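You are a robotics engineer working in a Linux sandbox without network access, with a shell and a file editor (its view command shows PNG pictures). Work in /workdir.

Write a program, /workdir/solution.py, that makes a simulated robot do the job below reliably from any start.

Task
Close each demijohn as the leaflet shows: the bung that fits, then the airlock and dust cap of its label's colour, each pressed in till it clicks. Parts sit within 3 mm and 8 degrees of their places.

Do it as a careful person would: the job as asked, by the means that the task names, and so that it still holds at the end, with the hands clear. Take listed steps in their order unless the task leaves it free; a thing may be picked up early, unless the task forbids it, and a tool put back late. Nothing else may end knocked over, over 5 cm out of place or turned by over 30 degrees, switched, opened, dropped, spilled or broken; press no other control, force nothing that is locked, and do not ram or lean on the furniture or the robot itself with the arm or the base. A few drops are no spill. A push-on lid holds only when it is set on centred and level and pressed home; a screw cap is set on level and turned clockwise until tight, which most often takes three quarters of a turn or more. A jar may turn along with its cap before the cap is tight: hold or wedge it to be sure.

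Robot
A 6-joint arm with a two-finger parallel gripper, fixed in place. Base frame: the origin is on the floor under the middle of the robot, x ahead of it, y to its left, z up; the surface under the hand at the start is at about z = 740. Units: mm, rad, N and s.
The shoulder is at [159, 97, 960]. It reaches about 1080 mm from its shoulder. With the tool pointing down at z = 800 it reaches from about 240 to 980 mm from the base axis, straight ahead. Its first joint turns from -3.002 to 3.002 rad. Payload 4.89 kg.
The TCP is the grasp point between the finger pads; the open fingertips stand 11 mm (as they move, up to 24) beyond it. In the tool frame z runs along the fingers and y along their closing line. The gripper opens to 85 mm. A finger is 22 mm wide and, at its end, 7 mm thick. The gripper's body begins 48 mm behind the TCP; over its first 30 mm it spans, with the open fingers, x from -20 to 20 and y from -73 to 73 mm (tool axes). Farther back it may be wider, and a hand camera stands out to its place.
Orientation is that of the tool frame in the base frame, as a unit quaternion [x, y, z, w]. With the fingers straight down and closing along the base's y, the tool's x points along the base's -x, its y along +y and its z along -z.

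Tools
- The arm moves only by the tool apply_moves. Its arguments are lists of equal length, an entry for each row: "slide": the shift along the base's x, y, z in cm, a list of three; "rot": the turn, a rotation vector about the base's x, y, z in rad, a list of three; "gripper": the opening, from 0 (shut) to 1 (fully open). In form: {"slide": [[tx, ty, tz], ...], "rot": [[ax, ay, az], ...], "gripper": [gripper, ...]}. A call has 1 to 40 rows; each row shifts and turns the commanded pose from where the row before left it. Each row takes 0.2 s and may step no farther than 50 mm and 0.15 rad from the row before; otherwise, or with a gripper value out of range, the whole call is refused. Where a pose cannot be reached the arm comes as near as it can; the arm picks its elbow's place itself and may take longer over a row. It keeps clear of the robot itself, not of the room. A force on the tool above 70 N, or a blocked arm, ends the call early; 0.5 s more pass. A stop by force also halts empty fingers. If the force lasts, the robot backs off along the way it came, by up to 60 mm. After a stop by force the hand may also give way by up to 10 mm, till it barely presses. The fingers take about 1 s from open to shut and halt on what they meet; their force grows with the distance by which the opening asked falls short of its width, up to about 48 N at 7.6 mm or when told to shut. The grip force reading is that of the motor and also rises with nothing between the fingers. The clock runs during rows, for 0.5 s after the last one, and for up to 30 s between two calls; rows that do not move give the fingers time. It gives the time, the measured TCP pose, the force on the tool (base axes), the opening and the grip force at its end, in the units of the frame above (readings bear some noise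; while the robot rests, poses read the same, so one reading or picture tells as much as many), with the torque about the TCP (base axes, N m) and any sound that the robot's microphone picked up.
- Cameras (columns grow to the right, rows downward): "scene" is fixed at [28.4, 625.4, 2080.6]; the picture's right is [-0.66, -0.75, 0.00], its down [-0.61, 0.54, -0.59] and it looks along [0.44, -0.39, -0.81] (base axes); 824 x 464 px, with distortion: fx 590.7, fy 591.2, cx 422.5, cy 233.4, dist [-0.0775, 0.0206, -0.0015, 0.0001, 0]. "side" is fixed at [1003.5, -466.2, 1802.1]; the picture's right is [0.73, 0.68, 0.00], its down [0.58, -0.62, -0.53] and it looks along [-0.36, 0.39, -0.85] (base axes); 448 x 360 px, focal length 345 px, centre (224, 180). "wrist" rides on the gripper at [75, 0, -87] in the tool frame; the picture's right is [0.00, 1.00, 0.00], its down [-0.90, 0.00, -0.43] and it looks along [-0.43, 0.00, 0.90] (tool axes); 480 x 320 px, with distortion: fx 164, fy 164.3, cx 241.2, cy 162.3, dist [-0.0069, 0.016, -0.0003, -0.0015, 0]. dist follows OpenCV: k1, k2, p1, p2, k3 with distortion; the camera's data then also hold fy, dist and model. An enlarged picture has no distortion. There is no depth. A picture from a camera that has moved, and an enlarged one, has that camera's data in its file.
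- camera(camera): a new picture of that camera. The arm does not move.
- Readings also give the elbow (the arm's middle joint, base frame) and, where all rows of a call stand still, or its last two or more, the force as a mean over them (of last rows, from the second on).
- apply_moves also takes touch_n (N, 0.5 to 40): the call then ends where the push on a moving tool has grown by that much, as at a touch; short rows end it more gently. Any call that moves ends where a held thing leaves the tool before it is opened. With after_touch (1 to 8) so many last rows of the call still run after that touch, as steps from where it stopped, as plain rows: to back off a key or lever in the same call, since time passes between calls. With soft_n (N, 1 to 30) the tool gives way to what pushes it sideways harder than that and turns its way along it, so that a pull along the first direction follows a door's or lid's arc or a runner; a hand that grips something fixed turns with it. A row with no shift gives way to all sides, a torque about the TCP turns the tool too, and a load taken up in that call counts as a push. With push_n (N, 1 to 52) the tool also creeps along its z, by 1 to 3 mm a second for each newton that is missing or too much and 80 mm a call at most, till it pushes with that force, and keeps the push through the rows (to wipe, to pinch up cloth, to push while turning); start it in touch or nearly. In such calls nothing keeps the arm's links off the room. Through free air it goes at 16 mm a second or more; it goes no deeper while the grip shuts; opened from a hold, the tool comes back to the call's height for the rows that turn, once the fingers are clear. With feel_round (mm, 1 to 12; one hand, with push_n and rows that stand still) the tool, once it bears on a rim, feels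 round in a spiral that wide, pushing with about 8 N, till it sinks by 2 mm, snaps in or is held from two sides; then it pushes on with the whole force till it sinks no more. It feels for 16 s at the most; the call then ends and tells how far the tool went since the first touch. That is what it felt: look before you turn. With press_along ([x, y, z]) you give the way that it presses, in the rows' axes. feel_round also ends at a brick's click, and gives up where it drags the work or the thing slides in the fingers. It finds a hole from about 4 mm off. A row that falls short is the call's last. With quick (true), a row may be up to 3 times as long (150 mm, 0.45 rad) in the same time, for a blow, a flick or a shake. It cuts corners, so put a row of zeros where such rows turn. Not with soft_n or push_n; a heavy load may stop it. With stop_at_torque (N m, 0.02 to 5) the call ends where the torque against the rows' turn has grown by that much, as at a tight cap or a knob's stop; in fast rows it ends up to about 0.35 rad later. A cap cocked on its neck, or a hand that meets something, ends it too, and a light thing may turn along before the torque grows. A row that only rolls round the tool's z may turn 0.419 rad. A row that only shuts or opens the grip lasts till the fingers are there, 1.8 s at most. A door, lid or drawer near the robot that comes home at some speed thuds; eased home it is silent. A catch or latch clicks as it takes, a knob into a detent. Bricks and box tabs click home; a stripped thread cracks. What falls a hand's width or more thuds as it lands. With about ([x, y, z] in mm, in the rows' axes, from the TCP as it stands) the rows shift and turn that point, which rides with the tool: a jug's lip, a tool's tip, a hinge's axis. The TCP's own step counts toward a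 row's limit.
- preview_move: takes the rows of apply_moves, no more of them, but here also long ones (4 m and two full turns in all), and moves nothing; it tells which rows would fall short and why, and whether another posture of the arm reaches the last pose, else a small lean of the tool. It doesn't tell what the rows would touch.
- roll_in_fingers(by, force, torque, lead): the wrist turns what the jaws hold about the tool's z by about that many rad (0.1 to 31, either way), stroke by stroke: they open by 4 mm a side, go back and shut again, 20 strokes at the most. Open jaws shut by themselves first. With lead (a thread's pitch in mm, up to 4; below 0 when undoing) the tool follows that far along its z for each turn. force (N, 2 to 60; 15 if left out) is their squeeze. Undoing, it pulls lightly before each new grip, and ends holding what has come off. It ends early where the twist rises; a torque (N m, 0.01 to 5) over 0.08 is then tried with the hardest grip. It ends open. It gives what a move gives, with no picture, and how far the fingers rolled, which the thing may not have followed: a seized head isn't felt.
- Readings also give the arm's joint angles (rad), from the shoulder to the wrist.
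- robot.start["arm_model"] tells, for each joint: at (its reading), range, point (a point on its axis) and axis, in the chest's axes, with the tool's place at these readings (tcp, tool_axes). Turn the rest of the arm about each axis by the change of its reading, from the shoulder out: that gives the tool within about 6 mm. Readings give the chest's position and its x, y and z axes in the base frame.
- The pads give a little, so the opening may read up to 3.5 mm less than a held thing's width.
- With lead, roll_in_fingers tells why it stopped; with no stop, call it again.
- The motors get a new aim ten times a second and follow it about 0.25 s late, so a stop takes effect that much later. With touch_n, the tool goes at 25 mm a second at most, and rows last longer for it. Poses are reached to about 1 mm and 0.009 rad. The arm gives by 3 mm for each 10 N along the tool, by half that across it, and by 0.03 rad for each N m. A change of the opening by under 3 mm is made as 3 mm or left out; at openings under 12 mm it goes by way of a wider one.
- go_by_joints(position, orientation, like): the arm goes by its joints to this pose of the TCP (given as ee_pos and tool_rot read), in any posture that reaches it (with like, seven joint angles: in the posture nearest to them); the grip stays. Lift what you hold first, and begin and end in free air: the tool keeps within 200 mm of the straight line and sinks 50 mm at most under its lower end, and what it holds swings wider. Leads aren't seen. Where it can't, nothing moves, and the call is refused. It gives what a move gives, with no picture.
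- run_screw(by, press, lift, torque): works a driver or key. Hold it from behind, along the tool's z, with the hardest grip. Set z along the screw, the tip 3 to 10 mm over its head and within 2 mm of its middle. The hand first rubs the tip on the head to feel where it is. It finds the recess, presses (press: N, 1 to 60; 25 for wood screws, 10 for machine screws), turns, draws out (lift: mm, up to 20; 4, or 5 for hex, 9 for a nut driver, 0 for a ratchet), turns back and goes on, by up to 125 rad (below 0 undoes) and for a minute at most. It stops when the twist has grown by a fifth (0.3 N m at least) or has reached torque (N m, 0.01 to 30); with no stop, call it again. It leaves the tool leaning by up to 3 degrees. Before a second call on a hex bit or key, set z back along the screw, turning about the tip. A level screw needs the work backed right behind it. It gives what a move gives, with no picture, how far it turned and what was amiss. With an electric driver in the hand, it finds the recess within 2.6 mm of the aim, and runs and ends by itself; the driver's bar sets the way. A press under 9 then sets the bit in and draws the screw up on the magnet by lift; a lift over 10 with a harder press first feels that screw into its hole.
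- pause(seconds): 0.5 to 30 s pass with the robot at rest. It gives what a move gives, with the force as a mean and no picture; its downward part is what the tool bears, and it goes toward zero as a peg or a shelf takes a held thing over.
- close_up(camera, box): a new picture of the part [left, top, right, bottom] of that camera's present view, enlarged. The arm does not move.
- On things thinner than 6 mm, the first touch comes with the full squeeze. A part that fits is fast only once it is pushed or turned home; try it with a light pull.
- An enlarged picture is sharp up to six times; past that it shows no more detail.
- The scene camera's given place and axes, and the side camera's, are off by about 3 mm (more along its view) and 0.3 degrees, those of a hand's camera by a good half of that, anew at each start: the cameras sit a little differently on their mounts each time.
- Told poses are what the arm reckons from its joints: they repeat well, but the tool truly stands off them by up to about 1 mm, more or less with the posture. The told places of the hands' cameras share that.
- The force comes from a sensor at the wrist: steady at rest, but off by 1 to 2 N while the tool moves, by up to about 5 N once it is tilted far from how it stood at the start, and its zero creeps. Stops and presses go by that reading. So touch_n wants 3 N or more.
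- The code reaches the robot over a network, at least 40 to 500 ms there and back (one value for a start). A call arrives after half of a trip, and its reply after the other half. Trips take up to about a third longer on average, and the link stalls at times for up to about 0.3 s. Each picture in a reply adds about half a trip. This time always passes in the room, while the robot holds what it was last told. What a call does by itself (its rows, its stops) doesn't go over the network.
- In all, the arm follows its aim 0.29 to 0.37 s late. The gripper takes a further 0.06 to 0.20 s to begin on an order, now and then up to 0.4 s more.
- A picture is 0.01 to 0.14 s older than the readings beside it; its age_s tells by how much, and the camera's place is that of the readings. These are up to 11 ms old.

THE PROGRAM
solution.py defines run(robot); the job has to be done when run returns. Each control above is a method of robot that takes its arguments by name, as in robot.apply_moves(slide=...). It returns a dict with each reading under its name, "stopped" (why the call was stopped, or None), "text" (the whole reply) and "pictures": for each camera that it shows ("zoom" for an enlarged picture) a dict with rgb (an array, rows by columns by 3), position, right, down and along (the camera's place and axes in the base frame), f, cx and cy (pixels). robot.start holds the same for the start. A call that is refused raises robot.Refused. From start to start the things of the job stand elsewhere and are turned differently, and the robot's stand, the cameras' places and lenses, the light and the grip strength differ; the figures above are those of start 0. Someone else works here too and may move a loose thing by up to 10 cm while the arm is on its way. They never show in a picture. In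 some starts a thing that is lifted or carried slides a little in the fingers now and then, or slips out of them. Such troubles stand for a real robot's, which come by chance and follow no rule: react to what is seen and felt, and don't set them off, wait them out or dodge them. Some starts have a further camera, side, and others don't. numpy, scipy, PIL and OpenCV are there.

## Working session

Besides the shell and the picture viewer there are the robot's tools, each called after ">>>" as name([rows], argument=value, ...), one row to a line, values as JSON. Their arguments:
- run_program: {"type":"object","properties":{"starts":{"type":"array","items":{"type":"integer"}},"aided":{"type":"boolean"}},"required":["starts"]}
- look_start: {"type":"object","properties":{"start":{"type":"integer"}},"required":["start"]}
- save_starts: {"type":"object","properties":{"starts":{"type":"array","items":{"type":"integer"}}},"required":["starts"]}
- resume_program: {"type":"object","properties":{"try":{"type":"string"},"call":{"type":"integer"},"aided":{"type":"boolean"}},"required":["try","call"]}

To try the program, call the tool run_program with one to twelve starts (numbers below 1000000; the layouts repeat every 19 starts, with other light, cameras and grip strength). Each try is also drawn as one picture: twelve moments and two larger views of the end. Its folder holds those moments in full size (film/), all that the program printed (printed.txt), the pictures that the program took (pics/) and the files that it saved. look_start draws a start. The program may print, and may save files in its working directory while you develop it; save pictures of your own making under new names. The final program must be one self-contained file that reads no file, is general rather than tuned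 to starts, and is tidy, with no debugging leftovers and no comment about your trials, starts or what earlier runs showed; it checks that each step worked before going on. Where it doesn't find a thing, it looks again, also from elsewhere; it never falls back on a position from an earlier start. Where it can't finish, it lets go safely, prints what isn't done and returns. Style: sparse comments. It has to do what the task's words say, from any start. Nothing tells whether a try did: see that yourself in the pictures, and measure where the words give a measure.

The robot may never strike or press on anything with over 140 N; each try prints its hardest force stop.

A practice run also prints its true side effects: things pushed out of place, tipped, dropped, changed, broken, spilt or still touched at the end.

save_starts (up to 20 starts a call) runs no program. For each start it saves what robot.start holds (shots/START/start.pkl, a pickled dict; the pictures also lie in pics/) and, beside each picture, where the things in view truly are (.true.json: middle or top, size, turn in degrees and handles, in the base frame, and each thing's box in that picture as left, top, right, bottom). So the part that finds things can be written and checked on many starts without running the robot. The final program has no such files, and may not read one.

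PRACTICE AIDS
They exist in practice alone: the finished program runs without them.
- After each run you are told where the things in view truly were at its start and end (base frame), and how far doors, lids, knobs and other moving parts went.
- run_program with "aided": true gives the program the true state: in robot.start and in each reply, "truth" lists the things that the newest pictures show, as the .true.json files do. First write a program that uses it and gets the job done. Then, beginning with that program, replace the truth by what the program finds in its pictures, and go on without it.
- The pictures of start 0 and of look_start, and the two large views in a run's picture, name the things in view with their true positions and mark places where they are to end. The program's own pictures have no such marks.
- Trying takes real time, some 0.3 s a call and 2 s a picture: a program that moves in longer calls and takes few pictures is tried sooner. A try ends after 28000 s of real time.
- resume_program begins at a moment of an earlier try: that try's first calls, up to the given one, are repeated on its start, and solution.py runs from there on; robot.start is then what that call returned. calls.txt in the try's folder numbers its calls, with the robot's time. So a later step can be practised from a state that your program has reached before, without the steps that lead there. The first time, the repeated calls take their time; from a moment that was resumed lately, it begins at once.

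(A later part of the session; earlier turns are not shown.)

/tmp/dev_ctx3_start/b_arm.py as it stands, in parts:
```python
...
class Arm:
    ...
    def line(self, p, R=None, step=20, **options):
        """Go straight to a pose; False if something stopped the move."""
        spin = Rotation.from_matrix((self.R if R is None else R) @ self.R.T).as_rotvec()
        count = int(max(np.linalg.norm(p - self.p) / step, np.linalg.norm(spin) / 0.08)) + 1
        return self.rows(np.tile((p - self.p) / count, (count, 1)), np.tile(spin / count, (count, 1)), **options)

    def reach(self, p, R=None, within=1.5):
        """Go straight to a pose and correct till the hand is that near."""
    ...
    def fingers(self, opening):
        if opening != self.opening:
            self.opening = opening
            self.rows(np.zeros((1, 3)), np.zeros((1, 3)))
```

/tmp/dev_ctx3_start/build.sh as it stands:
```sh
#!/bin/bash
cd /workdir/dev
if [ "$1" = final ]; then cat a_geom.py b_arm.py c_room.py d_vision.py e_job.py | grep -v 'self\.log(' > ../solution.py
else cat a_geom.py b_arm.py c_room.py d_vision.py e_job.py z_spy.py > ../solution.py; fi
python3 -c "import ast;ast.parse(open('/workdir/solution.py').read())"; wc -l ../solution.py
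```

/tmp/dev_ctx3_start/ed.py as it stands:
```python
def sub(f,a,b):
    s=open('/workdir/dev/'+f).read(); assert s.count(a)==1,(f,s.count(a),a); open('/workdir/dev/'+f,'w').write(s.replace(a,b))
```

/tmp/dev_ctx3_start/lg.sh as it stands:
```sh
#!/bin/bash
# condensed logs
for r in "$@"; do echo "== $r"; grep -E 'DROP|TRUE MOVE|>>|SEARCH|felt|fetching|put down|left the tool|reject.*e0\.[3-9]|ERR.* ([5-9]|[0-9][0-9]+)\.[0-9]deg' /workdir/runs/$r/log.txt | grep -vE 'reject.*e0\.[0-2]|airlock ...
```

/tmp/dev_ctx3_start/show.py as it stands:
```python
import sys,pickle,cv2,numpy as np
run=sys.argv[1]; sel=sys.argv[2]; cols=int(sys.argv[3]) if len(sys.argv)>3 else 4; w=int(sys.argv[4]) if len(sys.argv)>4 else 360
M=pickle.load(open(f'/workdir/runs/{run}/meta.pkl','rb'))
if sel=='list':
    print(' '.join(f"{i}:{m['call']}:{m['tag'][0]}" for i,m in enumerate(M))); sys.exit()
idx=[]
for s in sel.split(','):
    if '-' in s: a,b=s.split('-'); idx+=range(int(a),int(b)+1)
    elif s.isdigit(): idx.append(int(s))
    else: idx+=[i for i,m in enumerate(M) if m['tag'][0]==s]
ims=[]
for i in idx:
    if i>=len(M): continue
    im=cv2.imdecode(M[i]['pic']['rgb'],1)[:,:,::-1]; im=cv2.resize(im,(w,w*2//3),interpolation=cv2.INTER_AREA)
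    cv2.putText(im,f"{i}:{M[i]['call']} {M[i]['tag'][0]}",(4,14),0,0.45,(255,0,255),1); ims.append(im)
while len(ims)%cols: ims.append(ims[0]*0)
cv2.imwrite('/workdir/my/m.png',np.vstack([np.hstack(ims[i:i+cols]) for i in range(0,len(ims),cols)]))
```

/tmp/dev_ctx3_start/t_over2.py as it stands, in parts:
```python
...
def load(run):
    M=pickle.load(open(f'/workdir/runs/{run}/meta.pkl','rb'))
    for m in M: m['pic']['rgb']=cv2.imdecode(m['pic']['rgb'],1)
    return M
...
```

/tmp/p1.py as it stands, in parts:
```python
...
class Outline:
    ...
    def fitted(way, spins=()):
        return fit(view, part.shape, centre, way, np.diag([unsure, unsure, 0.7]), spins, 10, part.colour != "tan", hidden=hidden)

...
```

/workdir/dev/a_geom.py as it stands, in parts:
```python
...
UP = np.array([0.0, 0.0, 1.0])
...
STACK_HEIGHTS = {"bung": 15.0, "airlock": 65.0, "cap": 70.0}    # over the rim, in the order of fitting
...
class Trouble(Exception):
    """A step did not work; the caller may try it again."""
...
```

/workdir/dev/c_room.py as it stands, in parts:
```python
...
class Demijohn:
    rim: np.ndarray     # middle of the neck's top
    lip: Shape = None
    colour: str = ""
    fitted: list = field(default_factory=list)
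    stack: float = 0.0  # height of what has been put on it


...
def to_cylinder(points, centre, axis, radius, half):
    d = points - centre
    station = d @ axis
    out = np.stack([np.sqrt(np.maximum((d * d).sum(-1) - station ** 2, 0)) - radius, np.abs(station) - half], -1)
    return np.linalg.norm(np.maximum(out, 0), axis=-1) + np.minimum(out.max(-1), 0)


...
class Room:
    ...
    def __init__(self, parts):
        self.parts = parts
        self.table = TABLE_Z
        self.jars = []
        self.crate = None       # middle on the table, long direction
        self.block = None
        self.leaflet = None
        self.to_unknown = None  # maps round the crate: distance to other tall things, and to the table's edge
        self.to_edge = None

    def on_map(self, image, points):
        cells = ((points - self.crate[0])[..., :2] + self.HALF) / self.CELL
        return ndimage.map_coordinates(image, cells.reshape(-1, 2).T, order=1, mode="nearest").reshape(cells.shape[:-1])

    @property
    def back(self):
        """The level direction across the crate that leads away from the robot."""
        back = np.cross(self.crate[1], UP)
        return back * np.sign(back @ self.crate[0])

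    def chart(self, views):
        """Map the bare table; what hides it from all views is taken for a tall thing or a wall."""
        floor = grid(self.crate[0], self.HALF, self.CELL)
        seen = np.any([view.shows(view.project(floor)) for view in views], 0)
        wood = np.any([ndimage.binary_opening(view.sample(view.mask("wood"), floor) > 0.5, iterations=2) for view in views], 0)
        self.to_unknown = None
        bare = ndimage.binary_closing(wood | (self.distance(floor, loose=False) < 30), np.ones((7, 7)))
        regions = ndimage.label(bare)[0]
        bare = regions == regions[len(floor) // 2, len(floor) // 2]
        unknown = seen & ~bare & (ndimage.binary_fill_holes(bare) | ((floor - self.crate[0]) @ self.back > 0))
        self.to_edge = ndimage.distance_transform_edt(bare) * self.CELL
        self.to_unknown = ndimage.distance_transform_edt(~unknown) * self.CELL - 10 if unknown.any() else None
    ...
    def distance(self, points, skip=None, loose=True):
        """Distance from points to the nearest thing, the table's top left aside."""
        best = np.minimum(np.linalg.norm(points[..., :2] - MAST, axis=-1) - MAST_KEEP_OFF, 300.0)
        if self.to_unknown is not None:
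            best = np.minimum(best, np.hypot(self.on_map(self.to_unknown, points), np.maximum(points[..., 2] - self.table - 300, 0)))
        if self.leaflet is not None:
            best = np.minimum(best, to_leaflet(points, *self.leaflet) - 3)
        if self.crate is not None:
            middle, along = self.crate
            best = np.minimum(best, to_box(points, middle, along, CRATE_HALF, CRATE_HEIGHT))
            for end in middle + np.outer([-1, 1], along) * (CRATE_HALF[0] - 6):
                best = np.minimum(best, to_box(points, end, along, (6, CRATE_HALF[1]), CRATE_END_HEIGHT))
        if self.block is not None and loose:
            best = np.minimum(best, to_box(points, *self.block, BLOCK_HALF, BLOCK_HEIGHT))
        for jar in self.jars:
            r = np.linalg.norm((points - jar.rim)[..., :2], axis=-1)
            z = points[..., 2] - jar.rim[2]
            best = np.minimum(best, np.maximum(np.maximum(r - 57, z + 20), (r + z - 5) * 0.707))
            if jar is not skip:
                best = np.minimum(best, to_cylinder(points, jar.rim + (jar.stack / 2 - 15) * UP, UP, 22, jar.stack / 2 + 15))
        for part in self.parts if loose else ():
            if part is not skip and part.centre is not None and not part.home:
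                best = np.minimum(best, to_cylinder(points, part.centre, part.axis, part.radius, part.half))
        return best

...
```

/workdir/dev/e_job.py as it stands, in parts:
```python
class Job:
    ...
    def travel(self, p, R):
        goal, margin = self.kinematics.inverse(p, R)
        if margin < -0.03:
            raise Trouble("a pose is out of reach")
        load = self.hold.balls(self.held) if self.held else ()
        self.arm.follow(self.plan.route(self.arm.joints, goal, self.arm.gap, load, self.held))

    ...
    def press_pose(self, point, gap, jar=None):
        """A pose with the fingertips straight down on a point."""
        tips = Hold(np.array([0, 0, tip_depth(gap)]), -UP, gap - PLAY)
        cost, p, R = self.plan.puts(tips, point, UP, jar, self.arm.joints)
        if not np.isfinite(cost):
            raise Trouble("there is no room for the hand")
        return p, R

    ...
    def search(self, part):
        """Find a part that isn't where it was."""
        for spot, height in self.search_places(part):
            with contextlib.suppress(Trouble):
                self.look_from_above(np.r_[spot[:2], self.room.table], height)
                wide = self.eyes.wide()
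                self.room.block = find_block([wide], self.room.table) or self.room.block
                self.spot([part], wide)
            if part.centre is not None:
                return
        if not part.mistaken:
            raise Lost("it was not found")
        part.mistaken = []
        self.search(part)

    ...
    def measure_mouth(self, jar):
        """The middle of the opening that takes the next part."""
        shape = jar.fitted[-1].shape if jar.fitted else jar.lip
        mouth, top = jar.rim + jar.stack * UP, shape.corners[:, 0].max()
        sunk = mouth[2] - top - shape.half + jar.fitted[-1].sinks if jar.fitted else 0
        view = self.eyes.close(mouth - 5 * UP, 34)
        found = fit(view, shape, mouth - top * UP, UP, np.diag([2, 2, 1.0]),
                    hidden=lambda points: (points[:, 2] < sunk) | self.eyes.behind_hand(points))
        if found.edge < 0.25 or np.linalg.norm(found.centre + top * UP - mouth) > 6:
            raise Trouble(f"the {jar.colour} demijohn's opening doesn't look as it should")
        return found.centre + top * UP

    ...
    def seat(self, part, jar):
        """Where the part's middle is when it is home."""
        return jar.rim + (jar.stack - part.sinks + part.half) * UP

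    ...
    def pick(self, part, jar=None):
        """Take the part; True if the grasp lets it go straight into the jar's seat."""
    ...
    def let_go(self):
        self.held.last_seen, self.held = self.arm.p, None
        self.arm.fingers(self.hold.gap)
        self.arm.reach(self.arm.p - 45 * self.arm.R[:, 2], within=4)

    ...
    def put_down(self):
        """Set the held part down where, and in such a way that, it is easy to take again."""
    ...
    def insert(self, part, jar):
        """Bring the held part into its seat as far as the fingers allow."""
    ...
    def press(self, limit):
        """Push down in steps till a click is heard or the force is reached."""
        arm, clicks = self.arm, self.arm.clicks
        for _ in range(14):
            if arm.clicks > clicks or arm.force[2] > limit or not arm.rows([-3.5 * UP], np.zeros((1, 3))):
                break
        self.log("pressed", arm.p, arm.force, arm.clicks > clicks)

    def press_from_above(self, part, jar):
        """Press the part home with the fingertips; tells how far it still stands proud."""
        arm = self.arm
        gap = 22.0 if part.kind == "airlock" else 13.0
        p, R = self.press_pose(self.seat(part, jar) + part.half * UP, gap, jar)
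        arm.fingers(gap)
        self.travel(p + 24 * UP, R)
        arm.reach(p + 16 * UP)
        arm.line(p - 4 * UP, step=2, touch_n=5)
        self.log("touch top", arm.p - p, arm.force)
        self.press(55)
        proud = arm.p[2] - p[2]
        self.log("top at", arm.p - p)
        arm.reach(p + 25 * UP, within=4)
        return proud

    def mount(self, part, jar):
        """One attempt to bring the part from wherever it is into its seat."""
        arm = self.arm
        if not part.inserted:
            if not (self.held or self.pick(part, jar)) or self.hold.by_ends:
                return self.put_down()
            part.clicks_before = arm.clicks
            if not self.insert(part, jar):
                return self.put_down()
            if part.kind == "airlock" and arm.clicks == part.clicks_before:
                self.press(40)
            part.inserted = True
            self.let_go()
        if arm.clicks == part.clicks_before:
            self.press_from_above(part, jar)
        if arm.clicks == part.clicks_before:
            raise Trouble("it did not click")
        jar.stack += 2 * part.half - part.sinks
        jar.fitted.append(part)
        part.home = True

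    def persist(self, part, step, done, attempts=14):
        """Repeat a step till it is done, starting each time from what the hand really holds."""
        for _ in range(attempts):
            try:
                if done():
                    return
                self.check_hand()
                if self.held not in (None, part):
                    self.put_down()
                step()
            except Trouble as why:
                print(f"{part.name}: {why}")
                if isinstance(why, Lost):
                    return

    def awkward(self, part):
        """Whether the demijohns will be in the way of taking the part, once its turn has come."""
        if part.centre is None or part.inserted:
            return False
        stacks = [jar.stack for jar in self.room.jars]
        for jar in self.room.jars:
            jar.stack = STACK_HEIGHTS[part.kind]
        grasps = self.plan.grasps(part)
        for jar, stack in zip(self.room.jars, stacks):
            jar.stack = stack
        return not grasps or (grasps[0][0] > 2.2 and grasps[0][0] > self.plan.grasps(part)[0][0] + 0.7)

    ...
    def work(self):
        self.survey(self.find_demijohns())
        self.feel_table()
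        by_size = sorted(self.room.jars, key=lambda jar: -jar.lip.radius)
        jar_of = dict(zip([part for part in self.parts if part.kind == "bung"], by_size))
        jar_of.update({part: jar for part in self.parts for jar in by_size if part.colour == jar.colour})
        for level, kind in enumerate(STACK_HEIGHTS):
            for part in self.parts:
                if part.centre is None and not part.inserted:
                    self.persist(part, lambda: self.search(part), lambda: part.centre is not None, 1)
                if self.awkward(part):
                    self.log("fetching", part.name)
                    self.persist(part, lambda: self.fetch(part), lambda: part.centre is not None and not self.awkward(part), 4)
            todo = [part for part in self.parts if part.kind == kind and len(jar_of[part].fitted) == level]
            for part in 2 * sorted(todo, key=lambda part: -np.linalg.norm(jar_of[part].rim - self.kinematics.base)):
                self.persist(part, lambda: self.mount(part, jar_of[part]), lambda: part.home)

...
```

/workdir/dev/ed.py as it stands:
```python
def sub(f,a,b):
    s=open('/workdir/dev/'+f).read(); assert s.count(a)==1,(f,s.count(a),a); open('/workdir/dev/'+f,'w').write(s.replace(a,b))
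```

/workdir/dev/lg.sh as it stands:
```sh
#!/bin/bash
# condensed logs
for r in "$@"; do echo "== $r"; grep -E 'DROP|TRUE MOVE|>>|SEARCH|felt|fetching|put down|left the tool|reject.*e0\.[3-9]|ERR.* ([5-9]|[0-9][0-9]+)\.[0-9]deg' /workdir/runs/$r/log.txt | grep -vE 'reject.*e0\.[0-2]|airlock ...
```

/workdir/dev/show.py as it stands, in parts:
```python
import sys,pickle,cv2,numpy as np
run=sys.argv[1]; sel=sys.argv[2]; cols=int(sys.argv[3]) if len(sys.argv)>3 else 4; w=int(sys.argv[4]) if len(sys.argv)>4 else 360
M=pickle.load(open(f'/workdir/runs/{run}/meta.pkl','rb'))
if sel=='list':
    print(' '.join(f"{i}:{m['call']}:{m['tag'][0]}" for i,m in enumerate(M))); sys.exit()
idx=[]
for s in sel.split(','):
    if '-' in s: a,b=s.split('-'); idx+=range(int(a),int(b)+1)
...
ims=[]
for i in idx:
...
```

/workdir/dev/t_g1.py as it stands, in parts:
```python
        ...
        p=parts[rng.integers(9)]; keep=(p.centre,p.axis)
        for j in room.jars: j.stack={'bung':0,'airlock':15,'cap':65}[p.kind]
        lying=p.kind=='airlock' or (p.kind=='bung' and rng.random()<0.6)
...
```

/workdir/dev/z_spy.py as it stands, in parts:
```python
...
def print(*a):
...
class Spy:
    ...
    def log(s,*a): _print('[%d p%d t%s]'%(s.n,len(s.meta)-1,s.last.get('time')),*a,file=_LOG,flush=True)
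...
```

```bash
cd /workdir; cat > /tmp/p5.py <<'E'
import sys; sys.path.insert(0,'/workdir/dev')
from ed import sub
J='e_job.py'; C='c_room.py'
sub(C,'''    stack: float = 0.0  # height of what has been put on it
''','''
    @property
    def stack(self):
        """The height of what has been put on it."""
        return sum(2 * part.half - part.sinks for part in self.fitted)

    @property
    def top(self):
        return self.rim + self.stack * UP
''')
sub(C,'''        self.to_edge = None
''','''        self.to_edge = None
        self.least_stack = 0.0  # for planning ahead: height that is taken to stand on each neck
''')
sub(C,'''                best = np.minimum(best, to_cylinder(points, jar.rim + (jar.stack / 2 - 15) * UP, UP, 22, jar.stack / 2 + 15))''',
'''                half = max(jar.stack, self.least_stack) / 2
                best = np.minimum(best, to_cylinder(points, jar.rim + (half - 15) * UP, UP, 22, half + 15))''')
sub(C,"part.centre is not None and not part.home:","part.centre is not None:")
sub(J,'mouth, top = jar.rim + jar.stack * UP, shape','mouth, top = jar.top, shape')
sub(J,'return jar.rim + (jar.stack - part.sinks + part.half) * UP','return jar.top + (part.half - part.sinks) * UP')
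s=open('/workdir/dev/'+J).read()
a=s.index('    def press_from_above('); b=s.index('    def persist(self')
s=s[:a]+'''    def press_from_above(self, part, jar):
        """Press the part home with the fingertips; tells how far it then stands proud."""
        arm = self.arm
        gap = 22.0 if part.kind == "airlock" else 13.0
        p, R = self.press_pose(jar.top, gap, jar)
        arm.fingers(gap)
        self.travel(p + 28 * UP, R)
        arm.reach(p + 20 * UP)
        if not arm.line(p - 3 * UP, step=2, touch_n=5):
            self.log("touch top", arm.p - p, arm.force)
            self.press(55)
        proud = arm.p[2] - p[2]
        self.log("top at", arm.p - p)
        arm.reach(p + 28 * UP, within=4)
        return proud

    def mount(self, part, jar):
        """One attempt to bring the part from wherever it is into its seat."""
        arm = self.arm
        if not part.inserted:
            if not (self.held or self.pick(part, jar)) or self.hold.by_ends:
                return self.put_down()
            part.clicks_before = arm.clicks
            if not self.insert(part, jar):
                return self.put_down()
            if part.kind == "airlock" and arm.clicks == part.clicks_before:
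                self.press(40)
            part.inserted = True
            jar.fitted.append(part)
            self.let_go()
        if arm.clicks == part.clicks_before:
            proud = self.press_from_above(part, jar)
            if arm.clicks == part.clicks_before and proud < -2:
                part.inserted = False
                jar.fitted.pop()
                raise Trouble("it is not in its seat")
            if arm.clicks == part.clicks_before and proud > 0.5:
                raise Trouble("it did not click")
        part.home = True

'''+s[b:]
open('/workdir/dev/'+J,'w').write(s)
sub(J,'''        stacks = [jar.stack for jar in self.room.jars]
        for jar in self.room.jars:
            jar.stack = STACK_HEIGHTS[part.kind]
        grasps = self.plan.grasps(part)
        for jar, stack in zip(self.room.jars, stacks):
            jar.stack = stack
''','''        self.room.least_stack = STACK_HEIGHTS[part.kind]
        grasps = self.plan.grasps(part)
        self.room.least_stack = 0.0
''')
sub(J,'''part.kind == kind and len(jar_of[part].fitted) == level]''','''part.kind == kind and sum(below.home for below in jar_of[part].fitted) == level]''')
sub('t_g1.py',"for j in room.jars: j.stack=","room.least_stack=")
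E
python3 /tmp/p5.py; dev/build.sh
```

```text
1618 ../solution.py
```

>>> run_program(starts=[0,5,8,17], aided=true)

```text
start 0: the program ran to its end; ended at 1331 s after 538 calls; force stops 0; side effects: none; picture: runs/015_start0/film.png
truly, at the start (base frame, mm): rubber bung middle [576.0, 13.0, 755.0], turned 133.0 degrees; cork bung middle [806.0, 86.0, 755.0], turned 73.0 degrees; silicone bung middle [570.0, 106.0, 755.0], turned -140.0 degrees; red airlock middle [931.0, -111.0, 756.0], turned -22.0 degrees; yellow airlock middle [474.0, -381.0, 756.0], turned -116.0 degrees; blue airlock middle [508.0, -219.0, 756.0], turned -57.0 degrees; red dust cap middle [734.0, 215.0, 747.0], turned -22.0 degrees; yellow dust cap middle [505.0, 224.0, 747.0], turned -173.0 degrees; blue dust cap middle [765.0, 300.0, 747.0], turned -113.0 degrees
truly, at the end (base frame, mm): rubber bung middle [695.0, 75.0, 946.0], turned 132.0 degrees; cork bung middle [695.0, -50.0, 936.0], turned 113.0 degrees; silicone bung middle [695.0, -175.0, 936.0], turned -12.0 degrees; red airlock middle [931.0, -111.0, 756.0], turned -22.0 degrees; yellow airlock middle [604.0, 5.0, 775.0], turned -171.0 degrees; blue airlock middle [695.0, -175.0, 966.0], turned -93.0 degrees; red dust cap middle [734.0, 215.0, 747.0], turned -22.0 degrees; yellow dust cap middle [505.0, 224.0, 747.0], turned -173.0 degrees; blue dust cap middle [695.0, -175.0, 999.0], turned 89.0 degrees; demijohn carrier middle [695.0, -50.0, 838.0], turned -90.0 degrees
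silicone bung: the move was stopped (forced drop)
rubber bung: the move was stopped (forced drop)
rubber bung: it was not found
cork bung: the move was stopped (forced drop)
rubber bung: it was not found
rubber bung: it was not found
blue airlock: the move was stopped (forced drop)
yellow airlock: the move was stopped (forced drop)
yellow airlock: the move was stopped (stopped in row 23: the held thing left the tool; the commanded pose is now the measured one)
yellow airlock: it was not found
yellow airlock: it was not found
rubber bung: it was not found
yellow airlock: it was not found
blue dust cap: the move was stopped (forced drop)
not done: rubber bung, red airlock, red dust cap, yellow airlock, yellow dust cap
calls 532 pics 222 cpu 211

start 5: the program ran to its end; ended at 1209 s after 472 calls; force stops 0; side effects: wine lock0 on the floor; picture: runs/015_start5/film.png
truly, at the start (base frame, mm): rubber bung middle [428.0, -225.0, 755.0], turned -8.0 degrees; cork bung middle [652.0, -353.0, 755.0], turned 84.0 degrees; silicone bung middle [236.0, -479.0, 755.0], turned 53.0 degrees; red airlock middle [112.0, -659.0, 756.0], turned -93.0 degrees; yellow airlock middle [509.0, -752.0, 756.0], turned -85.0 degrees; blue airlock middle [177.0, -585.0, 756.0], turned 74.0 degrees; red dust cap middle [761.0, -498.0, 747.0], turned 104.0 degrees; yellow dust cap middle [450.0, -444.0, 747.0], turned 128.0 degrees; blue dust cap middle [600.0, -632.0, 747.0], turned -81.0 degrees; demijohn carrier middle [386.0, -668.0, 838.0], turned -135.0 degrees
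truly, at the end (base frame, mm): rubber bung middle [474.0, -580.0, 936.0], turned -127.0 degrees; cork bung middle [386.0, -668.0, 936.0], turned -17.0 degrees; silicone bung middle [297.0, -756.0, 936.0], turned 12.0 degrees; yellow airlock middle [386.0, -668.0, 966.0], turned 10.0 degrees; blue airlock middle [297.0, -756.0, 966.0], turned 43.0 degrees; red dust cap middle [761.0, -498.0, 747.0], turned 104.0 degrees; yellow dust cap middle [386.0, -668.0, 999.0], turned 92.0 degrees; blue dust cap middle [297.0, -756.0, 999.0], turned -53.0 degrees; demijohn carrier middle [386.0, -668.0, 838.0], turned -135.0 degrees
yellow airlock: the move was stopped (forced drop)
blue dust cap: the move was stopped (forced drop)
silicone bung: the move was stopped (forced drop)
cork bung: the move was stopped (forced drop)
rubber bung: the move was stopped (forced drop)
blue airlock: the move was stopped (forced drop)
red airlock: the move was stopped (forced drop)
red airlock: it was not found
red airlock: it was not found
red airlock: it was not found
yellow dust cap: the move was stopped (forced drop)
not done: red airlock, red dust cap
calls 464 pics 128 cpu 122

start 8: the program ran to its end; ended at 1445 s after 547 calls; force stops 0; side effects: none; picture: runs/015_start8/film.png
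truly, at the start (base frame, mm): rubber bung middle [198.0, 680.0, 755.0], turned 163.0 degrees; cork bung middle [222.0, 568.0, 755.0], turned -10.0 degrees; silicone bung middle [231.0, 799.0, 755.0], turned -80.0 degrees; red airlock middle [435.0, 360.0, 756.0], turned -2.0 degrees; yellow airlock middle [595.0, 75.0, 756.0], turned -171.0 degrees; blue airlock middle [552.0, 218.0, 756.0], turned -120.0 degrees; red dust cap middle [338.0, 610.0, 747.0], turned 122.0 degrees; yellow dust cap middle [366.0, 307.0, 747.0], turned -115.0 degrees; blue dust cap middle [356.0, 425.0, 747.0], turned 0.0 degrees; demijohn carrier middle [527.0, 456.0, 838.0], turned -45.0 degrees
truly, at the end (base frame, mm): rubber bung middle [440.0, 547.0, 936.0], turned -157.0 degrees; cork bung middle [528.0, 458.0, 936.0], turned 0.0 degrees; silicone bung middle [615.0, 368.0, 936.0], turned 137.0 degrees; red airlock middle [440.0, 547.0, 966.0], turned 132.0 degrees; yellow airlock middle [528.0, 458.0, 966.0], turned -102.0 degrees; blue airlock middle [615.0, 368.0, 966.0], turned -55.0 degrees; red dust cap middle [440.0, 547.0, 999.0], turned 148.0 degrees; yellow dust cap middle [528.0, 458.0, 999.0], turned 111.0 degrees; blue dust cap middle [615.0, 368.0, 999.0], turned -84.0 degrees; demijohn carrier middle [528.0, 458.0, 838.0], turned -45.0 degrees
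silicone bung: the move was stopped (forced drop)
rubber bung: the move was stopped (forced drop)
rubber bung: the fingers did not get hold of it
rubber bung: the fingers did not get hold of it
rubber bung: the fingers did not get hold of it
rubber bung: the red demijohn's opening doesn't look as it should
rubber bung: the red demijohn's opening doesn't look as it should
rubber bung: the red demijohn's opening doesn't look as it should
cork bung: the move was stopped (forced drop)
blue airlock: the move was stopped (forced drop)
red airlock: the move was stopped (forced drop)
yellow airlock: the move was stopped (forced drop)
blue dust cap: the move was stopped (forced drop)
blue dust cap: the move was stopped (stopped in row 34: the held thing left the tool; the commanded pose is now the measured one)
red dust cap: the move was stopped (forced drop)
yellow dust cap: the move was stopped (forced drop)
all three demijohns are closed
calls 538 pics 113 cpu 133

start 17: the program ran to its end; ended at 959 s after 425 calls; force stops 0; side effects: none; picture: runs/015_start17/film.png
truly, at the start (base frame, mm): rubber bung middle [618.0, 3.0, 755.0], turned 42.0 degrees; cork bung middle [783.0, 306.0, 755.0], turned -82.0 degrees; silicone bung middle [624.0, 78.0, 755.0], turned 97.0 degrees; red airlock middle [931.0, -55.0, 756.0], turned -140.0 degrees; yellow airlock middle [675.0, -171.0, 756.0], turned 43.0 degrees; blue airlock middle [653.0, -83.0, 756.0], turned 0.0 degrees; red dust cap middle [647.0, 226.0, 747.0], turned -21.0 degrees; yellow dust cap middle [813.0, 400.0, 747.0], turned 98.0 degrees; blue dust cap middle [912.0, 75.0, 747.0], turned 162.0 degrees
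truly, at the end (base frame, mm): rubber bung middle [795.0, 175.0, 936.0], turned -112.0 degrees; cork bung middle [795.0, 50.0, 936.0], turned -172.0 degrees; silicone bung middle [795.0, -75.0, 936.0], turned 72.0 degrees; red airlock middle [795.0, 175.0, 966.0], turned 52.0 degrees; yellow airlock middle [795.0, 50.0, 966.0], turned 174.0 degrees; blue airlock middle [1236.0, -194.0, 756.0], turned -105.0 degrees; red dust cap middle [795.0, 175.0, 999.0], turned 47.0 degrees; yellow dust cap middle [795.0, 50.0, 999.0], turned 56.0 degrees; blue dust cap middle [494.0, 331.0, 759.0], turned -52.0 degrees; demijohn carrier middle [795.0, 50.0, 838.0], turned -90.0 degrees
red airlock: the move was stopped (forced drop)
blue dust cap: the move was stopped (forced drop)
rubber bung: the move was stopped (forced drop)
silicone bung: the move was stopped (forced drop)
silicone bung: the blue demijohn's opening doesn't look as it should
cork bung: the move was stopped (forced drop)
cork bung: the yellow demijohn's opening doesn't look as it should
blue airlock: the move was stopped (forced drop)
blue airlock: it can't be grasped where it lies
yellow airlock: the move was stopped (forced drop)
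blue airlock: it can't be grasped where it lies
blue airlock: it can't be grasped where it lies
red dust cap: the move was stopped (forced drop)
yellow dust cap: the move was stopped (forced drop)
not done: blue airlock, blue dust cap
calls 416 pics 98 cpu 139
```

```bash
cd /workdir; W=200 dev/lg.sh 015_start0 | grep -v reject | head -40; W=200 dev/lg.sh 015_start5 | grep -v reject | grep -v 'deg$' | head -50
```

```text
== 015_start0
[51 p28 t141.2] DROP silicone bung 16
>> silicone bung: the move was stopped (forced drop)
[53 p28 t149.8] SEARCH silicone bung [ 565.1 -193.9  984.6]
[56 p28 t155.0] TRUE MOVE silicone bung [570.0, 106.0, 755.0] [537.0, -157.0, 754.0] 90
[60 p30 t166.2] TRUE MOVE blue airlock [508.0, -219.0, 756.0] [457.0, -159.0, 756.0] 90
[73 p34 t201.4] felt 8.1 [1.8 0.1 8.5] [ 2.3 -0.9 -8.1]
[95 p35 t248.8] DROP rubber bung 17
>> rubber bung: the move was stopped (forced drop)
[97 p35 t256.9] SEARCH rubber bung [733.8  68.8 995.8]
>> rubber bung: it was not found
[145 p59 t382.1] DROP cork bung 12
>> cork bung: the move was stopped (forced drop)
[147 p59 t389.2] SEARCH cork bung [ 816.9  -68.6 1000. ]
[150 p59 t394.5] TRUE MOVE cork bung [806.0, 86.0, 755.0] [822.0, -70.0, 755.0] 0
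[176 p64 t448.9] SEARCH rubber bung [733.8  68.8 995.8]
>> rubber bung: it was not found
[217 p87 t539.4] SEARCH rubber bung [733.8  68.8 995.8]
>> rubber bung: it was not found
[264 p110 t674.8] DROP blue airlock 11
>> blue airlock: the move was stopped (forced drop)
[266 p110 t682.1] SEARCH blue airlock [ 568.  -168.3  887.3]
[269 p110 t691.1] TRUE MOVE blue airlock [457.0, -159.0, 756.0] [567.0, -219.0, 756.0] 90
[300 p116 t767.0] DROP yellow airlock 9
>> yellow airlock: the move was stopped (forced drop)
[302 p116 t774.2] SEARCH yellow airlock [ 524.2 -248.3  853.4]
[305 p116 t780.6] TRUE MOVE yellow airlock [474.0, -381.0, 756.0] [401.0, -417.0, 756.0] 90
[315 p119 t810.8] HEARD thud STOP stopped in row 23: the held thing left the tool; the commanded pose is now the measured one gap 0.0 at [566.0, -46.8, 947.3] F [-1.6, 0.6, 0.6]
>> yellow airlock: the move was stopped (stopped in row 23: the held thing left the tool; the commanded pose is now the measured one)
[316 p119 t812.5] SEARCH yellow airlock [566.  -46.9 947.2]
>> yellow airlock: it was not found
[356 p142 t903.4] SEARCH yellow airlock [566.  -46.9 947.2]
>> yellow airlock: it was not found
[395 p165 t991.9] SEARCH rubber bung [733.8  68.8 995.8]
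>> rubber bung: it was not found
[439 p190 t1097.0] SEARCH yellow airlock [566.  -46.9 947.2]
>> yellow airlock: it was not found
[485 p214 t1216.4] DROP blue dust cap 9
>> blue dust cap: the move was stopped (forced drop)
[487 p214 t1222.8] SEARCH blue dust cap [835.1  84.3 897.2]
== 015_start5
[43 p26 t127.9] fetching yellow airlock
[50 p27 t147.2] put down yellow airlock
[50 p27 t147.2] DROP yellow airlock 15
>> yellow airlock: the move was stopped (forced drop)
[52 p27 t155.7] SEARCH yellow airlock [ 647.9 -428.6  855.9]
[55 p27 t161.8] TRUE MOVE yellow airlock [509.0, -752.0, 756.0] [644.0, -385.0, 756.0] 90
[63 p30 t179.5] put down yellow airlock
[69 p31 t195.5] fetching blue dust cap
[76 p32 t213.9] put down blue dust cap
[76 p32 t213.9] DROP blue dust cap 22
>> blue dust cap: the move was stopped (forced drop)
[78 p32 t223.2] SEARCH blue dust cap [ 506.5 -327.   805.2]
[81 p32 t229.1] TRUE MOVE blue dust cap [600.0, -632.0, 747.0] [497.0, -330.0, 747.0] 180
[89 p35 t249.1] put down blue dust cap
[102 p37 t284.9] DROP silicone bung 12
>> silicone bung: the move was stopped (forced drop)
[104 p37 t292.5] SEARCH silicone bung [ 189.  -681.7  996. ]
[107 p37 t297.9] TRUE MOVE silicone bung [236.0, -479.0, 755.0] [353.0, -523.0, 754.0] 90
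[123 p42 t344.5] felt 11.2 [-1.2 -1.7  5.5] [  0.4  -1.7 -11.2]
[145 p43 t395.0] DROP cork bung 12
>> cork bung: the move was stopped (forced drop)
[147 p43 t402.5] SEARCH cork bung [ 557.9 -677.6  928.4]
[150 p43 t409.7] TRUE MOVE cork bung [653.0, -352.0, 755.0] [622.0, -614.0, 756.0] 90
[166 p49 t456.6] felt 10.9 [-2.5 -3.3  5.5] [  1.1  -2.7 -10.9]
[186 p50 t503.7] DROP rubber bung 6
>> rubber bung: the move was stopped (forced drop)
[188 p50 t509.9] SEARCH rubber bung [ 382.8 -477.5  935.4]
[191 p50 t515.1] TRUE MOVE rubber bung [428.0, -225.0, 755.0] [551.0, -403.0, 758.0] 74
[206 p55 t557.5] felt 10.8 [-2.8 -0.5  5.7] [  0.4  -4.  -10.8]
[227 p56 t604.4] DROP blue airlock 10
>> blue airlock: the move was stopped (forced drop)
[229 p56 t612.1] SEARCH blue airlock [ 240.5 -658.8  945.9]
[232 p56 t618.0] TRUE MOVE blue airlock [177.0, -585.0, 756.0] [227.0, -606.0, 756.0] 90
[249 p61 t660.2] felt 18.1 [-5.1  1.2  3.3] [ -1.4   1.4 -18.1]
[282 p65 t740.9] DROP red airlock 17
>> red airlock: the move was stopped (forced drop)
[284 p65 t750.6] SEARCH red airlock [ 354.5 -630.7 1112.5]
[287 p65 t758.4] TRUE MOVE red airlock [112.0, -659.0, 756.0] [-649.0, -904.0, 16.0] 90
>> red airlock: it was not found
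[317 p82 t831.4] SEARCH red airlock [ 354.5 -630.7 1112.5]
>> red airlock: it was not found
[349 p99 t910.7] SEARCH red airlock [ 354.5 -630.7 1112.5]
>> red airlock: it was not found
[398 p119 t1041.6] felt 7.0 [-2.5  1.9  5.4] [-0.7  2.6 -7. ]
[416 p120 t1084.4] DROP yellow dust cap 6
>> yellow dust cap: the move was stopped (forced drop)
[418 p120 t1090.6] SEARCH yellow dust cap [ 402.8 -494.4  926.5]
[421 p120 t1096.6] TRUE MOVE yellow dust cap [450.0, -444.0, 747.0] [471.0, -439.0, 747.0] 180
[429 p123 t1119.9] put down yellow dust cap
```

```bash
cd /workdir; W=200 dev/lg.sh 015_start8 | grep -v reject | grep -v 'deg$' | head -60; W=200 dev/lg.sh 015_start17 | grep -v reject | grep -v 'deg$' | head -60
```

```text
== 015_start8
[46 p23 t131.8] DROP silicone bung 14
>> silicone bung: the move was stopped (forced drop)
[48 p23 t139.8] SEARCH silicone bung [ 635.1  428.5 1027.9]
[51 p23 t144.9] TRUE MOVE silicone bung [231.0, 799.0, 755.0] [778.0, 657.0, 754.0] 90
[67 p28 t192.1] felt 12.6 [4.9 2.9 9.5] [  1.4   0.4 -12.6]
[86 p29 t239.1] DROP rubber bung 20
>> rubber bung: the move was stopped (forced drop)
[88 p29 t248.0] SEARCH rubber bung [468.6 569.4 994.4]
[91 p29 t253.0] TRUE MOVE rubber bung [198.0, 680.0, 755.0] [445.0, 726.0, 759.0] 90
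>> rubber bung: the fingers did not get hold of it
>> rubber bung: the fingers did not get hold of it
>> rubber bung: the fingers did not get hold of it
[117 p36 t336.3] put down rubber bung
>> rubber bung: the red demijohn's opening doesn't look as it should
>> rubber bung: the red demijohn's opening doesn't look as it should
>> rubber bung: the red demijohn's opening doesn't look as it should
[148 p46 t412.8] felt 9.8 [2.5 1.8 8.2] [ 2.8  2.7 -9.8]
[166 p47 t454.8] DROP cork bung 16
>> cork bung: the move was stopped (forced drop)
[168 p47 t463.1] SEARCH cork bung [442.9 356.7 969.2]
[171 p47 t468.1] TRUE MOVE cork bung [222.0, 568.0, 755.0] [509.0, 260.0, 755.0] 0
[181 p50 t495.9] TRUE MOVE blue airlock [552.0, 218.0, 756.0] [623.0, 229.0, 756.0] 90
[207 p54 t563.6] put down blue airlock
[207 p54 t563.6] DROP blue airlock 13
>> blue airlock: the move was stopped (forced drop)
[209 p54 t571.8] SEARCH blue airlock [ 487.7  406.3 1022.1]
[212 p54 t577.8] TRUE MOVE blue airlock [623.0, 229.0, 756.0] [490.0, 334.0, 756.0] 90
[220 p57 t596.3] put down blue airlock
[251 p62 t680.0] DROP red airlock 9
>> red airlock: the move was stopped (forced drop)
[253 p62 t687.2] SEARCH red airlock [426.6 358.5 853.9]
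[256 p62 t694.2] TRUE MOVE red airlock [435.0, 360.0, 756.0] [487.0, 376.0, 756.0] 90
[264 p65 t713.2] put down red airlock
[301 p70 t813.3] DROP yellow airlock 10
>> yellow airlock: the move was stopped (forced drop)
[303 p70 t821.0] SEARCH yellow airlock [574.5 239.5 936.3]
[306 p70 t827.8] TRUE MOVE yellow airlock [595.0, 75.0, 756.0] [678.0, 300.0, 756.0] 90
[315 p73 t847.0] put down yellow airlock
[351 p79 t937.4] DROP blue dust cap 13
>> blue dust cap: the move was stopped (forced drop)
[353 p79 t945.2] SEARCH blue dust cap [535.7 264.6 960.9]
[356 p79 t950.5] TRUE MOVE blue dust cap [356.0, 425.0, 747.0] [622.0, 205.0, 759.0] 91
[366 p83 t978.2] hold blue dust cap ['e0.32 f0.46 s0.00 x0.05', 'e0.35 f0.51 s0.00 x0.06', 'e0.25 f0.55 s0.00 x0.06', 'e0.35 f0.47 s0.00 x0.06', 'e0.18 f0.61 s0.00 x0.13', 'e0.13 f0.45 s0.00 x0.13'] m
[373 p84 t1006.9] felt 2.0 [ 3.9  4.4 10.4] [ 0.2  0.1 -2. ]
[376 p85 t1012.2] hold blue dust cap ['e0.29 f0.50 s0.00 x0.06', 'e0.34 f0.50 s0.00 x0.05', 'e0.35 f0.48 s0.00 x0.05', 'e0.32 f0.49 s0.00 x0.05', 'e0.10 f0.70 s0.02 x0.07', 'e0.14 f0.49 s0.00 x0.11'] 
[381 p86 t1037.5] felt 0.7 [ 3.9  3.8 10.3] [-0.4 -0.6 -0.7]
[384 p87 t1042.7] hold blue dust cap ['e0.31 f0.51 s0.00 x0.05', 'e0.35 f0.47 s0.00 x0.05', 'e0.24 f0.58 s0.00 x0.06', 'e0.35 f0.49 s0.00 x0.05', 'e0.14 f0.59 s0.00 x0.06', 'e0.16 f0.46 s0.00 x0.13'] 
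[389 p88 t1068.4] felt 1.8 [ 4.   3.8 10.4] [ 0.6  1.4 -1.8]
[392 p89 t1073.7] hold blue dust cap ['e0.31 f0.52 s0.00 x0.06', 'e0.35 f0.52 s0.00 x0.05', 'e0.35 f0.49 s0.00 x0.05', 'e0.35 f0.51 s0.00 x0.05', 'e0.13 f0.61 s0.00 x0.07', 'e0.13 f0.44 s0.00 x0.11'] 
[400 p90 t1103.7] felt 0.8 [ 3.9  3.7 10.2] [ 0.4  0.2 -0.8]
[401 p90 t1105.5] put down blue dust cap
[402 p90 t1113.1] HEARD None STOP stopped in row 34: the held thing left the tool; the commanded pose is now the measured one gap 32.0 at [667.8, 10.5, 834.1] F [0.3, 1.3, 0.0]
>> blue dust cap: the move was stopped (stopped in row 34: the held thing left the tool; the commanded pose is now the measured one)
[403 p90 t1114.8] SEARCH blue dust cap [667.9  10.5 834.1]
[414 p93 t1140.5] put down blue dust cap
[436 p98 t1197.2] felt 7.6 [0.6 1.8 6.4] [-1.7 -1.6 -7.6]
[454 p99 t1241.4] DROP red dust cap 5
>> red dust cap: the move was stopped (forced drop)
[456 p99 t1247.3] SEARCH red dust cap [ 331.1  619.3 1019.9]
== 015_start17
[45 p28 t119.9] fetching red airlock
[52 p29 t137.8] put down red airlock
[52 p29 t137.8] DROP red airlock 7
>> red airlock: the move was stopped (forced drop)
[54 p29 t144.0] SEARCH red airlock [890.8 -58.8 974. ]
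[57 p29 t149.5] TRUE MOVE red airlock [931.0, -55.0, 756.0] [934.0, -12.0, 756.0] 90
[65 p32 t166.1] put down red airlock
[71 p33 t182.3] fetching blue dust cap
[79 p34 t208.8] put down blue dust cap
[79 p34 t208.8] DROP blue dust cap 20
>> blue dust cap: the move was stopped (forced drop)
[81 p34 t217.2] SEARCH blue dust cap [624.5 304.  958.2]
[84 p34 t222.0] TRUE MOVE blue dust cap [912.0, 75.0, 747.0] [701.0, 276.0, 747.0] 180
[92 p37 t238.3] put down blue dust cap
[106 p39 t274.0] DROP rubber bung 11
>> rubber bung: the move was stopped (forced drop)
[108 p39 t280.4] SEARCH rubber bung [665.2 166.7 956.2]
[111 p39 t285.2] TRUE MOVE rubber bung [618.0, 3.0, 755.0] [703.0, -54.0, 755.0] 0
[145 p45 t359.1] DROP silicone bung 5
>> silicone bung: the move was stopped (forced drop)
[147 p45 t364.5] SEARCH silicone bung [665.  -80.5 941.2]
[150 p45 t369.4] TRUE MOVE silicone bung [623.0, 78.0, 755.0] [691.0, -40.0, 754.0] 90
[150 p45 t369.4] TRUE MOVE blue airlock [653.0, -83.0, 756.0] [653.0, -94.0, 756.0] 90
[158 p48 t388.7] put down silicone bung
>> silicone bung: the blue demijohn's opening doesn't look as it should
[199 p55 t481.0] DROP cork bung 28
>> cork bung: the move was stopped (forced drop)
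[201 p55 t491.0] SEARCH cork bung [831.5  11.8 999.1]
[204 p55 t495.6] TRUE MOVE cork bung [783.0, 306.0, 755.0] [967.0, -17.0, 755.0] 180
[212 p58 t514.3] put down cork bung
[220 p60 t538.3] SEARCH cork bung [558.9 120.1 769.8]
>> cork bung: the yellow demijohn's opening doesn't look as it should
[245 p67 t595.3] felt 10.4 [ 2.6 -0.5  6. ] [  2.9  -0.3 -10.4]
[288 p72 t693.4] DROP blue airlock 20
>> blue airlock: the move was stopped (forced drop)
[290 p72 t702.3] SEARCH blue airlock [ 817.  -125.9 1051.4]
[293 p72 t709.1] TRUE MOVE blue airlock [653.0, -94.0, 756.0] [1236.0, -194.0, 756.0] 90
[298 p77 t713.3] SEARCH blue airlock [1236.3 -195.   756. ]
>> blue airlock: it can't be grasped where it lies
[308 p80 t736.0] DROP yellow airlock 6
>> yellow airlock: the move was stopped (forced drop)
[310 p80 t742.5] SEARCH yellow airlock [ 711.  -209.1 1092.7]
[313 p80 t748.0] TRUE MOVE yellow airlock [675.0, -171.0, 756.0] [775.0, -178.0, 756.0] 90
>> blue airlock: it can't be grasped where it lies
[336 p85 t795.5] fetching blue airlock
>> blue airlock: it can't be grasped where it lies
[343 p86 t812.3] DROP red dust cap 8
>> red dust cap: the move was stopped (forced drop)
[345 p86 t818.8] SEARCH red dust cap [ 665.9  174.  1030.1]
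[348 p86 t823.3] TRUE MOVE red dust cap [647.0, 226.0, 747.0] [678.0, 233.0, 747.0] 0
[381 p92 t889.9] DROP yellow dust cap 6
>> yellow dust cap: the move was stopped (forced drop)
[383 p92 t895.4] SEARCH yellow dust cap [ 770.4  385.  1046.2]
[386 p92 t900.1] TRUE MOVE yellow dust cap [813.0, 400.0, 747.0] [743.0, 399.0, 747.0] 0
>> not done: blue airlock, blue dust cap
>> calls 416 pics 98 cpu 139
```

```bash
cd /workdir; python3 - <<'E'
import pickle
M=pickle.load(open('runs/015_start0/meta.pkl','rb'))
print(M[-1]['truth'].get('yellow airlock'), M[121]['truth'].get('yellow airlock'), M[36]['truth'].get('rubber bung'))
E
python3 dev/show.py 015_start0 36,37,120-125 4 400; cp my/m.png my/a.png; python3 dev/show.py 015_start8 32-35,39-46,81-84 4 400; python3 -c "
import cv2,numpy as np
cv2.imwrite('/workdir/my/m.png',np.vstack([cv2.imread('/workdir/my/a.png'),cv2.imread('/workdir/my/m.png')]))"; sed -n '/SEARCH rubber/,/DROP cork/p' runs/015_start8/log.txt | cut -c1-200 | head -60
```

```text
{'name': 'yellow airlock', 'centre': [604.0, 5.0, 775.0], 'size': [32.0, 31.0, 70.0], 'yaw': -171.0, 'tilt': 180, 'foot_top_z': [740.0, 810.0]} {'name': 'yellow airlock', 'centre': [604.0, 5.0, 775.0], 'size': [32.0, 31.0, 70.0], 'yaw': -171.0, 'tilt': 180, 'foot_top_z': [740.0, 810.0]} {'name': 'rubber bung', 'centre': [695.0, 75.0, 946.0], 'size': [40.0, 38.0, 30.0], 'yaw': 132.0, 'tilt': 37, 'foot_top_z': [918.0, 975.0]}
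[88 p29 t248.0] SEARCH rubber bung [468.6 569.4 994.4]
[91 p29 t253.0] TRUE MOVE rubber bung [198.0, 680.0, 755.0] [445.0, 726.0, 759.0] 90
[92 p31 t253.0] reject rubber bung e0.28 f0.15 s0.00 x0.19 [342.8 610.4 754.8] [0. 0. 1.] ERR [-102.2 -115.6   -4.2] 90.0deg
[93 p32 t253.0] accept rubber bung e0.47 f0.96 s0.00 x0.28 [444.1 725.5 759.7] [-0.9 -0.3  0. ] ERR [-0.9 -0.5  0.7] 0.1deg
[96 p33 t271.5] accept rubber bung e0.43 f0.96 s0.00 x0.21 [444.9 726.2 759.4] [-0.9 -0.3  0. ] ERR [-0.1  0.2  0.4] 0.2deg
[98 p33 t276.9] HEARD None STOP stopped in row 10: the arm was blocked (forearm on something outside); the commanded pose is now the measured one gap 53.2 at [434.0, 725.4, 791.9] F [-0.3, -0.3, 0.9]
>> rubber bung: the fingers did not get hold of it
[102 p34 t290.5] accept rubber bung e0.55 f1.00 s0.01 x0.10 [444.2 725.1 759.2] [-0.9 -0.3  0. ] ERR [-0.8 -0.9  0.2] 0.5deg
[104 p34 t296.6] HEARD None STOP stopped in row 10: the arm was blocked (forearm on something outside); the commanded pose is now the measured one gap 53.2 at [432.1, 727.2, 802.9] F [0.5, 1.2, -0.1]
>> rubber bung: the fingers did not get hold of it
[107 p35 t307.7] accept rubber bung e0.43 f0.96 s0.00 x0.20 [445.1 726.3 759.4] [-0.9 -0.3  0. ] ERR [0.1 0.3 0.4] 0.3deg
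[109 p35 t313.0] HEARD None STOP stopped in row 10: the arm was blocked (forearm on something outside); the commanded pose is now the measured one gap 53.2 at [433.9, 726.5, 792.0] F [0.4, -0.3, 0.2]
>> rubber bung: the fingers did not get hold of it
[113 p36 t326.8] accept rubber bung e0.48 f0.96 s0.00 x0.09 [444.1 725.5 758.9] [-0.9 -0.3  0. ] ERR [-0.9 -0.5 -0.1] 0.5deg
[117 p36 t336.3] picked rubber bung straight False hold [-7.9 -0.  11.7] [ 1.  -0.   0.1] gap 36.0 10.5
[117 p36 t336.3] put down rubber bung
[119 p37 t341.7] hold rubber bung ['e0.54 f0.97 s0.00 x0.06', 'e0.54 f0.95 s0.00 x0.06'] moved [ 0.2 -0.2  0.2] turned 0.0 gap 36.0 10.5 ERR [-0.2 -1.2  0.3] 0.3deg
[125 p38 t360.7] accept rubber bung e0.44 f0.92 s0.00 x0.20 [ 27.8 536.7 759. ] [ 0.1 -1.   0. ] ERR [-1.2 -0.3  0. ] 0.4deg
[129 p38 t370.4] picked rubber bung straight True hold [ 6.7 -0.  19.4] [-0.9  0.  -0.5] gap 36.8 13.7
[131 p39 t379.0] hold rubber bung ['e0.38 f0.86 s0.00 x0.12', 'e0.41 f0.84 s0.03 x0.10', 'e0.43 f0.78 s0.03 x0.27', 'e0.38 f0.83 s0.00 x0.25', 'e0.25 f0.82 s0.03 x0.21', 'e0.15 f0.77 s0.03 x0.08'] mov
[132 p40 t379.0] mouth e0.22 f0.64 s0.28 x0.16 
>> rubber bung: the red demijohn's opening doesn't look as it should
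[135 p41 t385.6] hold rubber bung ['e0.38 f0.87 s0.02 x0.14', 'e0.39 f0.84 s0.01 x0.23', 'e0.40 f0.84 s0.02 x0.26', 'e0.39 f0.80 s0.01 x0.27', 'e0.08 f0.77 s0.02 x0.03', 'e0.15 f0.78 s0.02 x0.08'] mov
[136 p42 t385.6] mouth e0.22 f0.57 s0.28 x0.14 
>> rubber bung: the red demijohn's opening doesn't look as it should
[139 p43 t392.3] hold rubber bung ['e0.39 f0.82 s0.00 x0.14', 'e0.39 f0.88 s0.00 x0.26', 'e0.42 f0.88 s0.04 x0.27', 'e0.38 f0.88 s0.01 x0.26', 'e0.26 f0.85 s0.05 x0.18', 'e0.13 f0.73 s0.03 x0.09'] mov
[140 p44 t392.3] mouth e0.24 f0.63 s0.27 x0.17 
>> rubber bung: the red demijohn's opening doesn't look as it should
[143 p45 t399.0] hold rubber bung ['e0.40 f0.84 s0.02 x0.13', 'e0.42 f0.87 s0.01 x0.26'] moved [-0.1  0.2  0. ] turned 0.0 gap 36.8 12.8 ERR [0.7 0.8 0. ] 0.5deg
[144 p46 t399.0] mouth off [0.9 0.8 0. ]
[144 p46 t399.0] mouth e0.36 f0.66 s0.26 x0.16 
[147 p46 t406.7] depth rubber bung 0.4 [1.8 1.4 1.6]
[148 p46 t412.8] HEARD None STOP stopped in row 3: it sank and bears again, or is held from two sides; the commanded pose is now the measured one gap 40.0 at [429.1, 537.2, 956.1] F [2.8, 2.0, 1.5]
[148 p46 t412.8] felt 9.8 [2.5 1.8 8.2] [ 2.8  2.7 -9.8]
[154 p46 t429.6] touch top [0.3 0.4 1.2] [0.2 0.  0.7]
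[157 p46 t434.1] HEARD snap STOP None gap 13.7 at [438.2, 544.6, 975.2] F [-2.3, -2.8, 18.9]
[157 p46 t434.1] pressed [438.2 544.6 975.2] [-2.2 -2.6 18.8] True
[157 p46 t434.1] top at [ 0.3  0.3 -0.2]
[162 p47 t445.2] accept cork bung e0.43 f0.98 s1.00 x0.10 [221.5 567.5 755.6] [0. 0. 1.] ERR [-0.5 -0.5  0.6] 0.0deg
[166 p47 t454.8] picked cork bung straight True hold [-0.2 -0.  17.8] [ 0.  0. -1.] gap 33.1 24.6
[166 p47 t454.8] DROP cork bung 16
```

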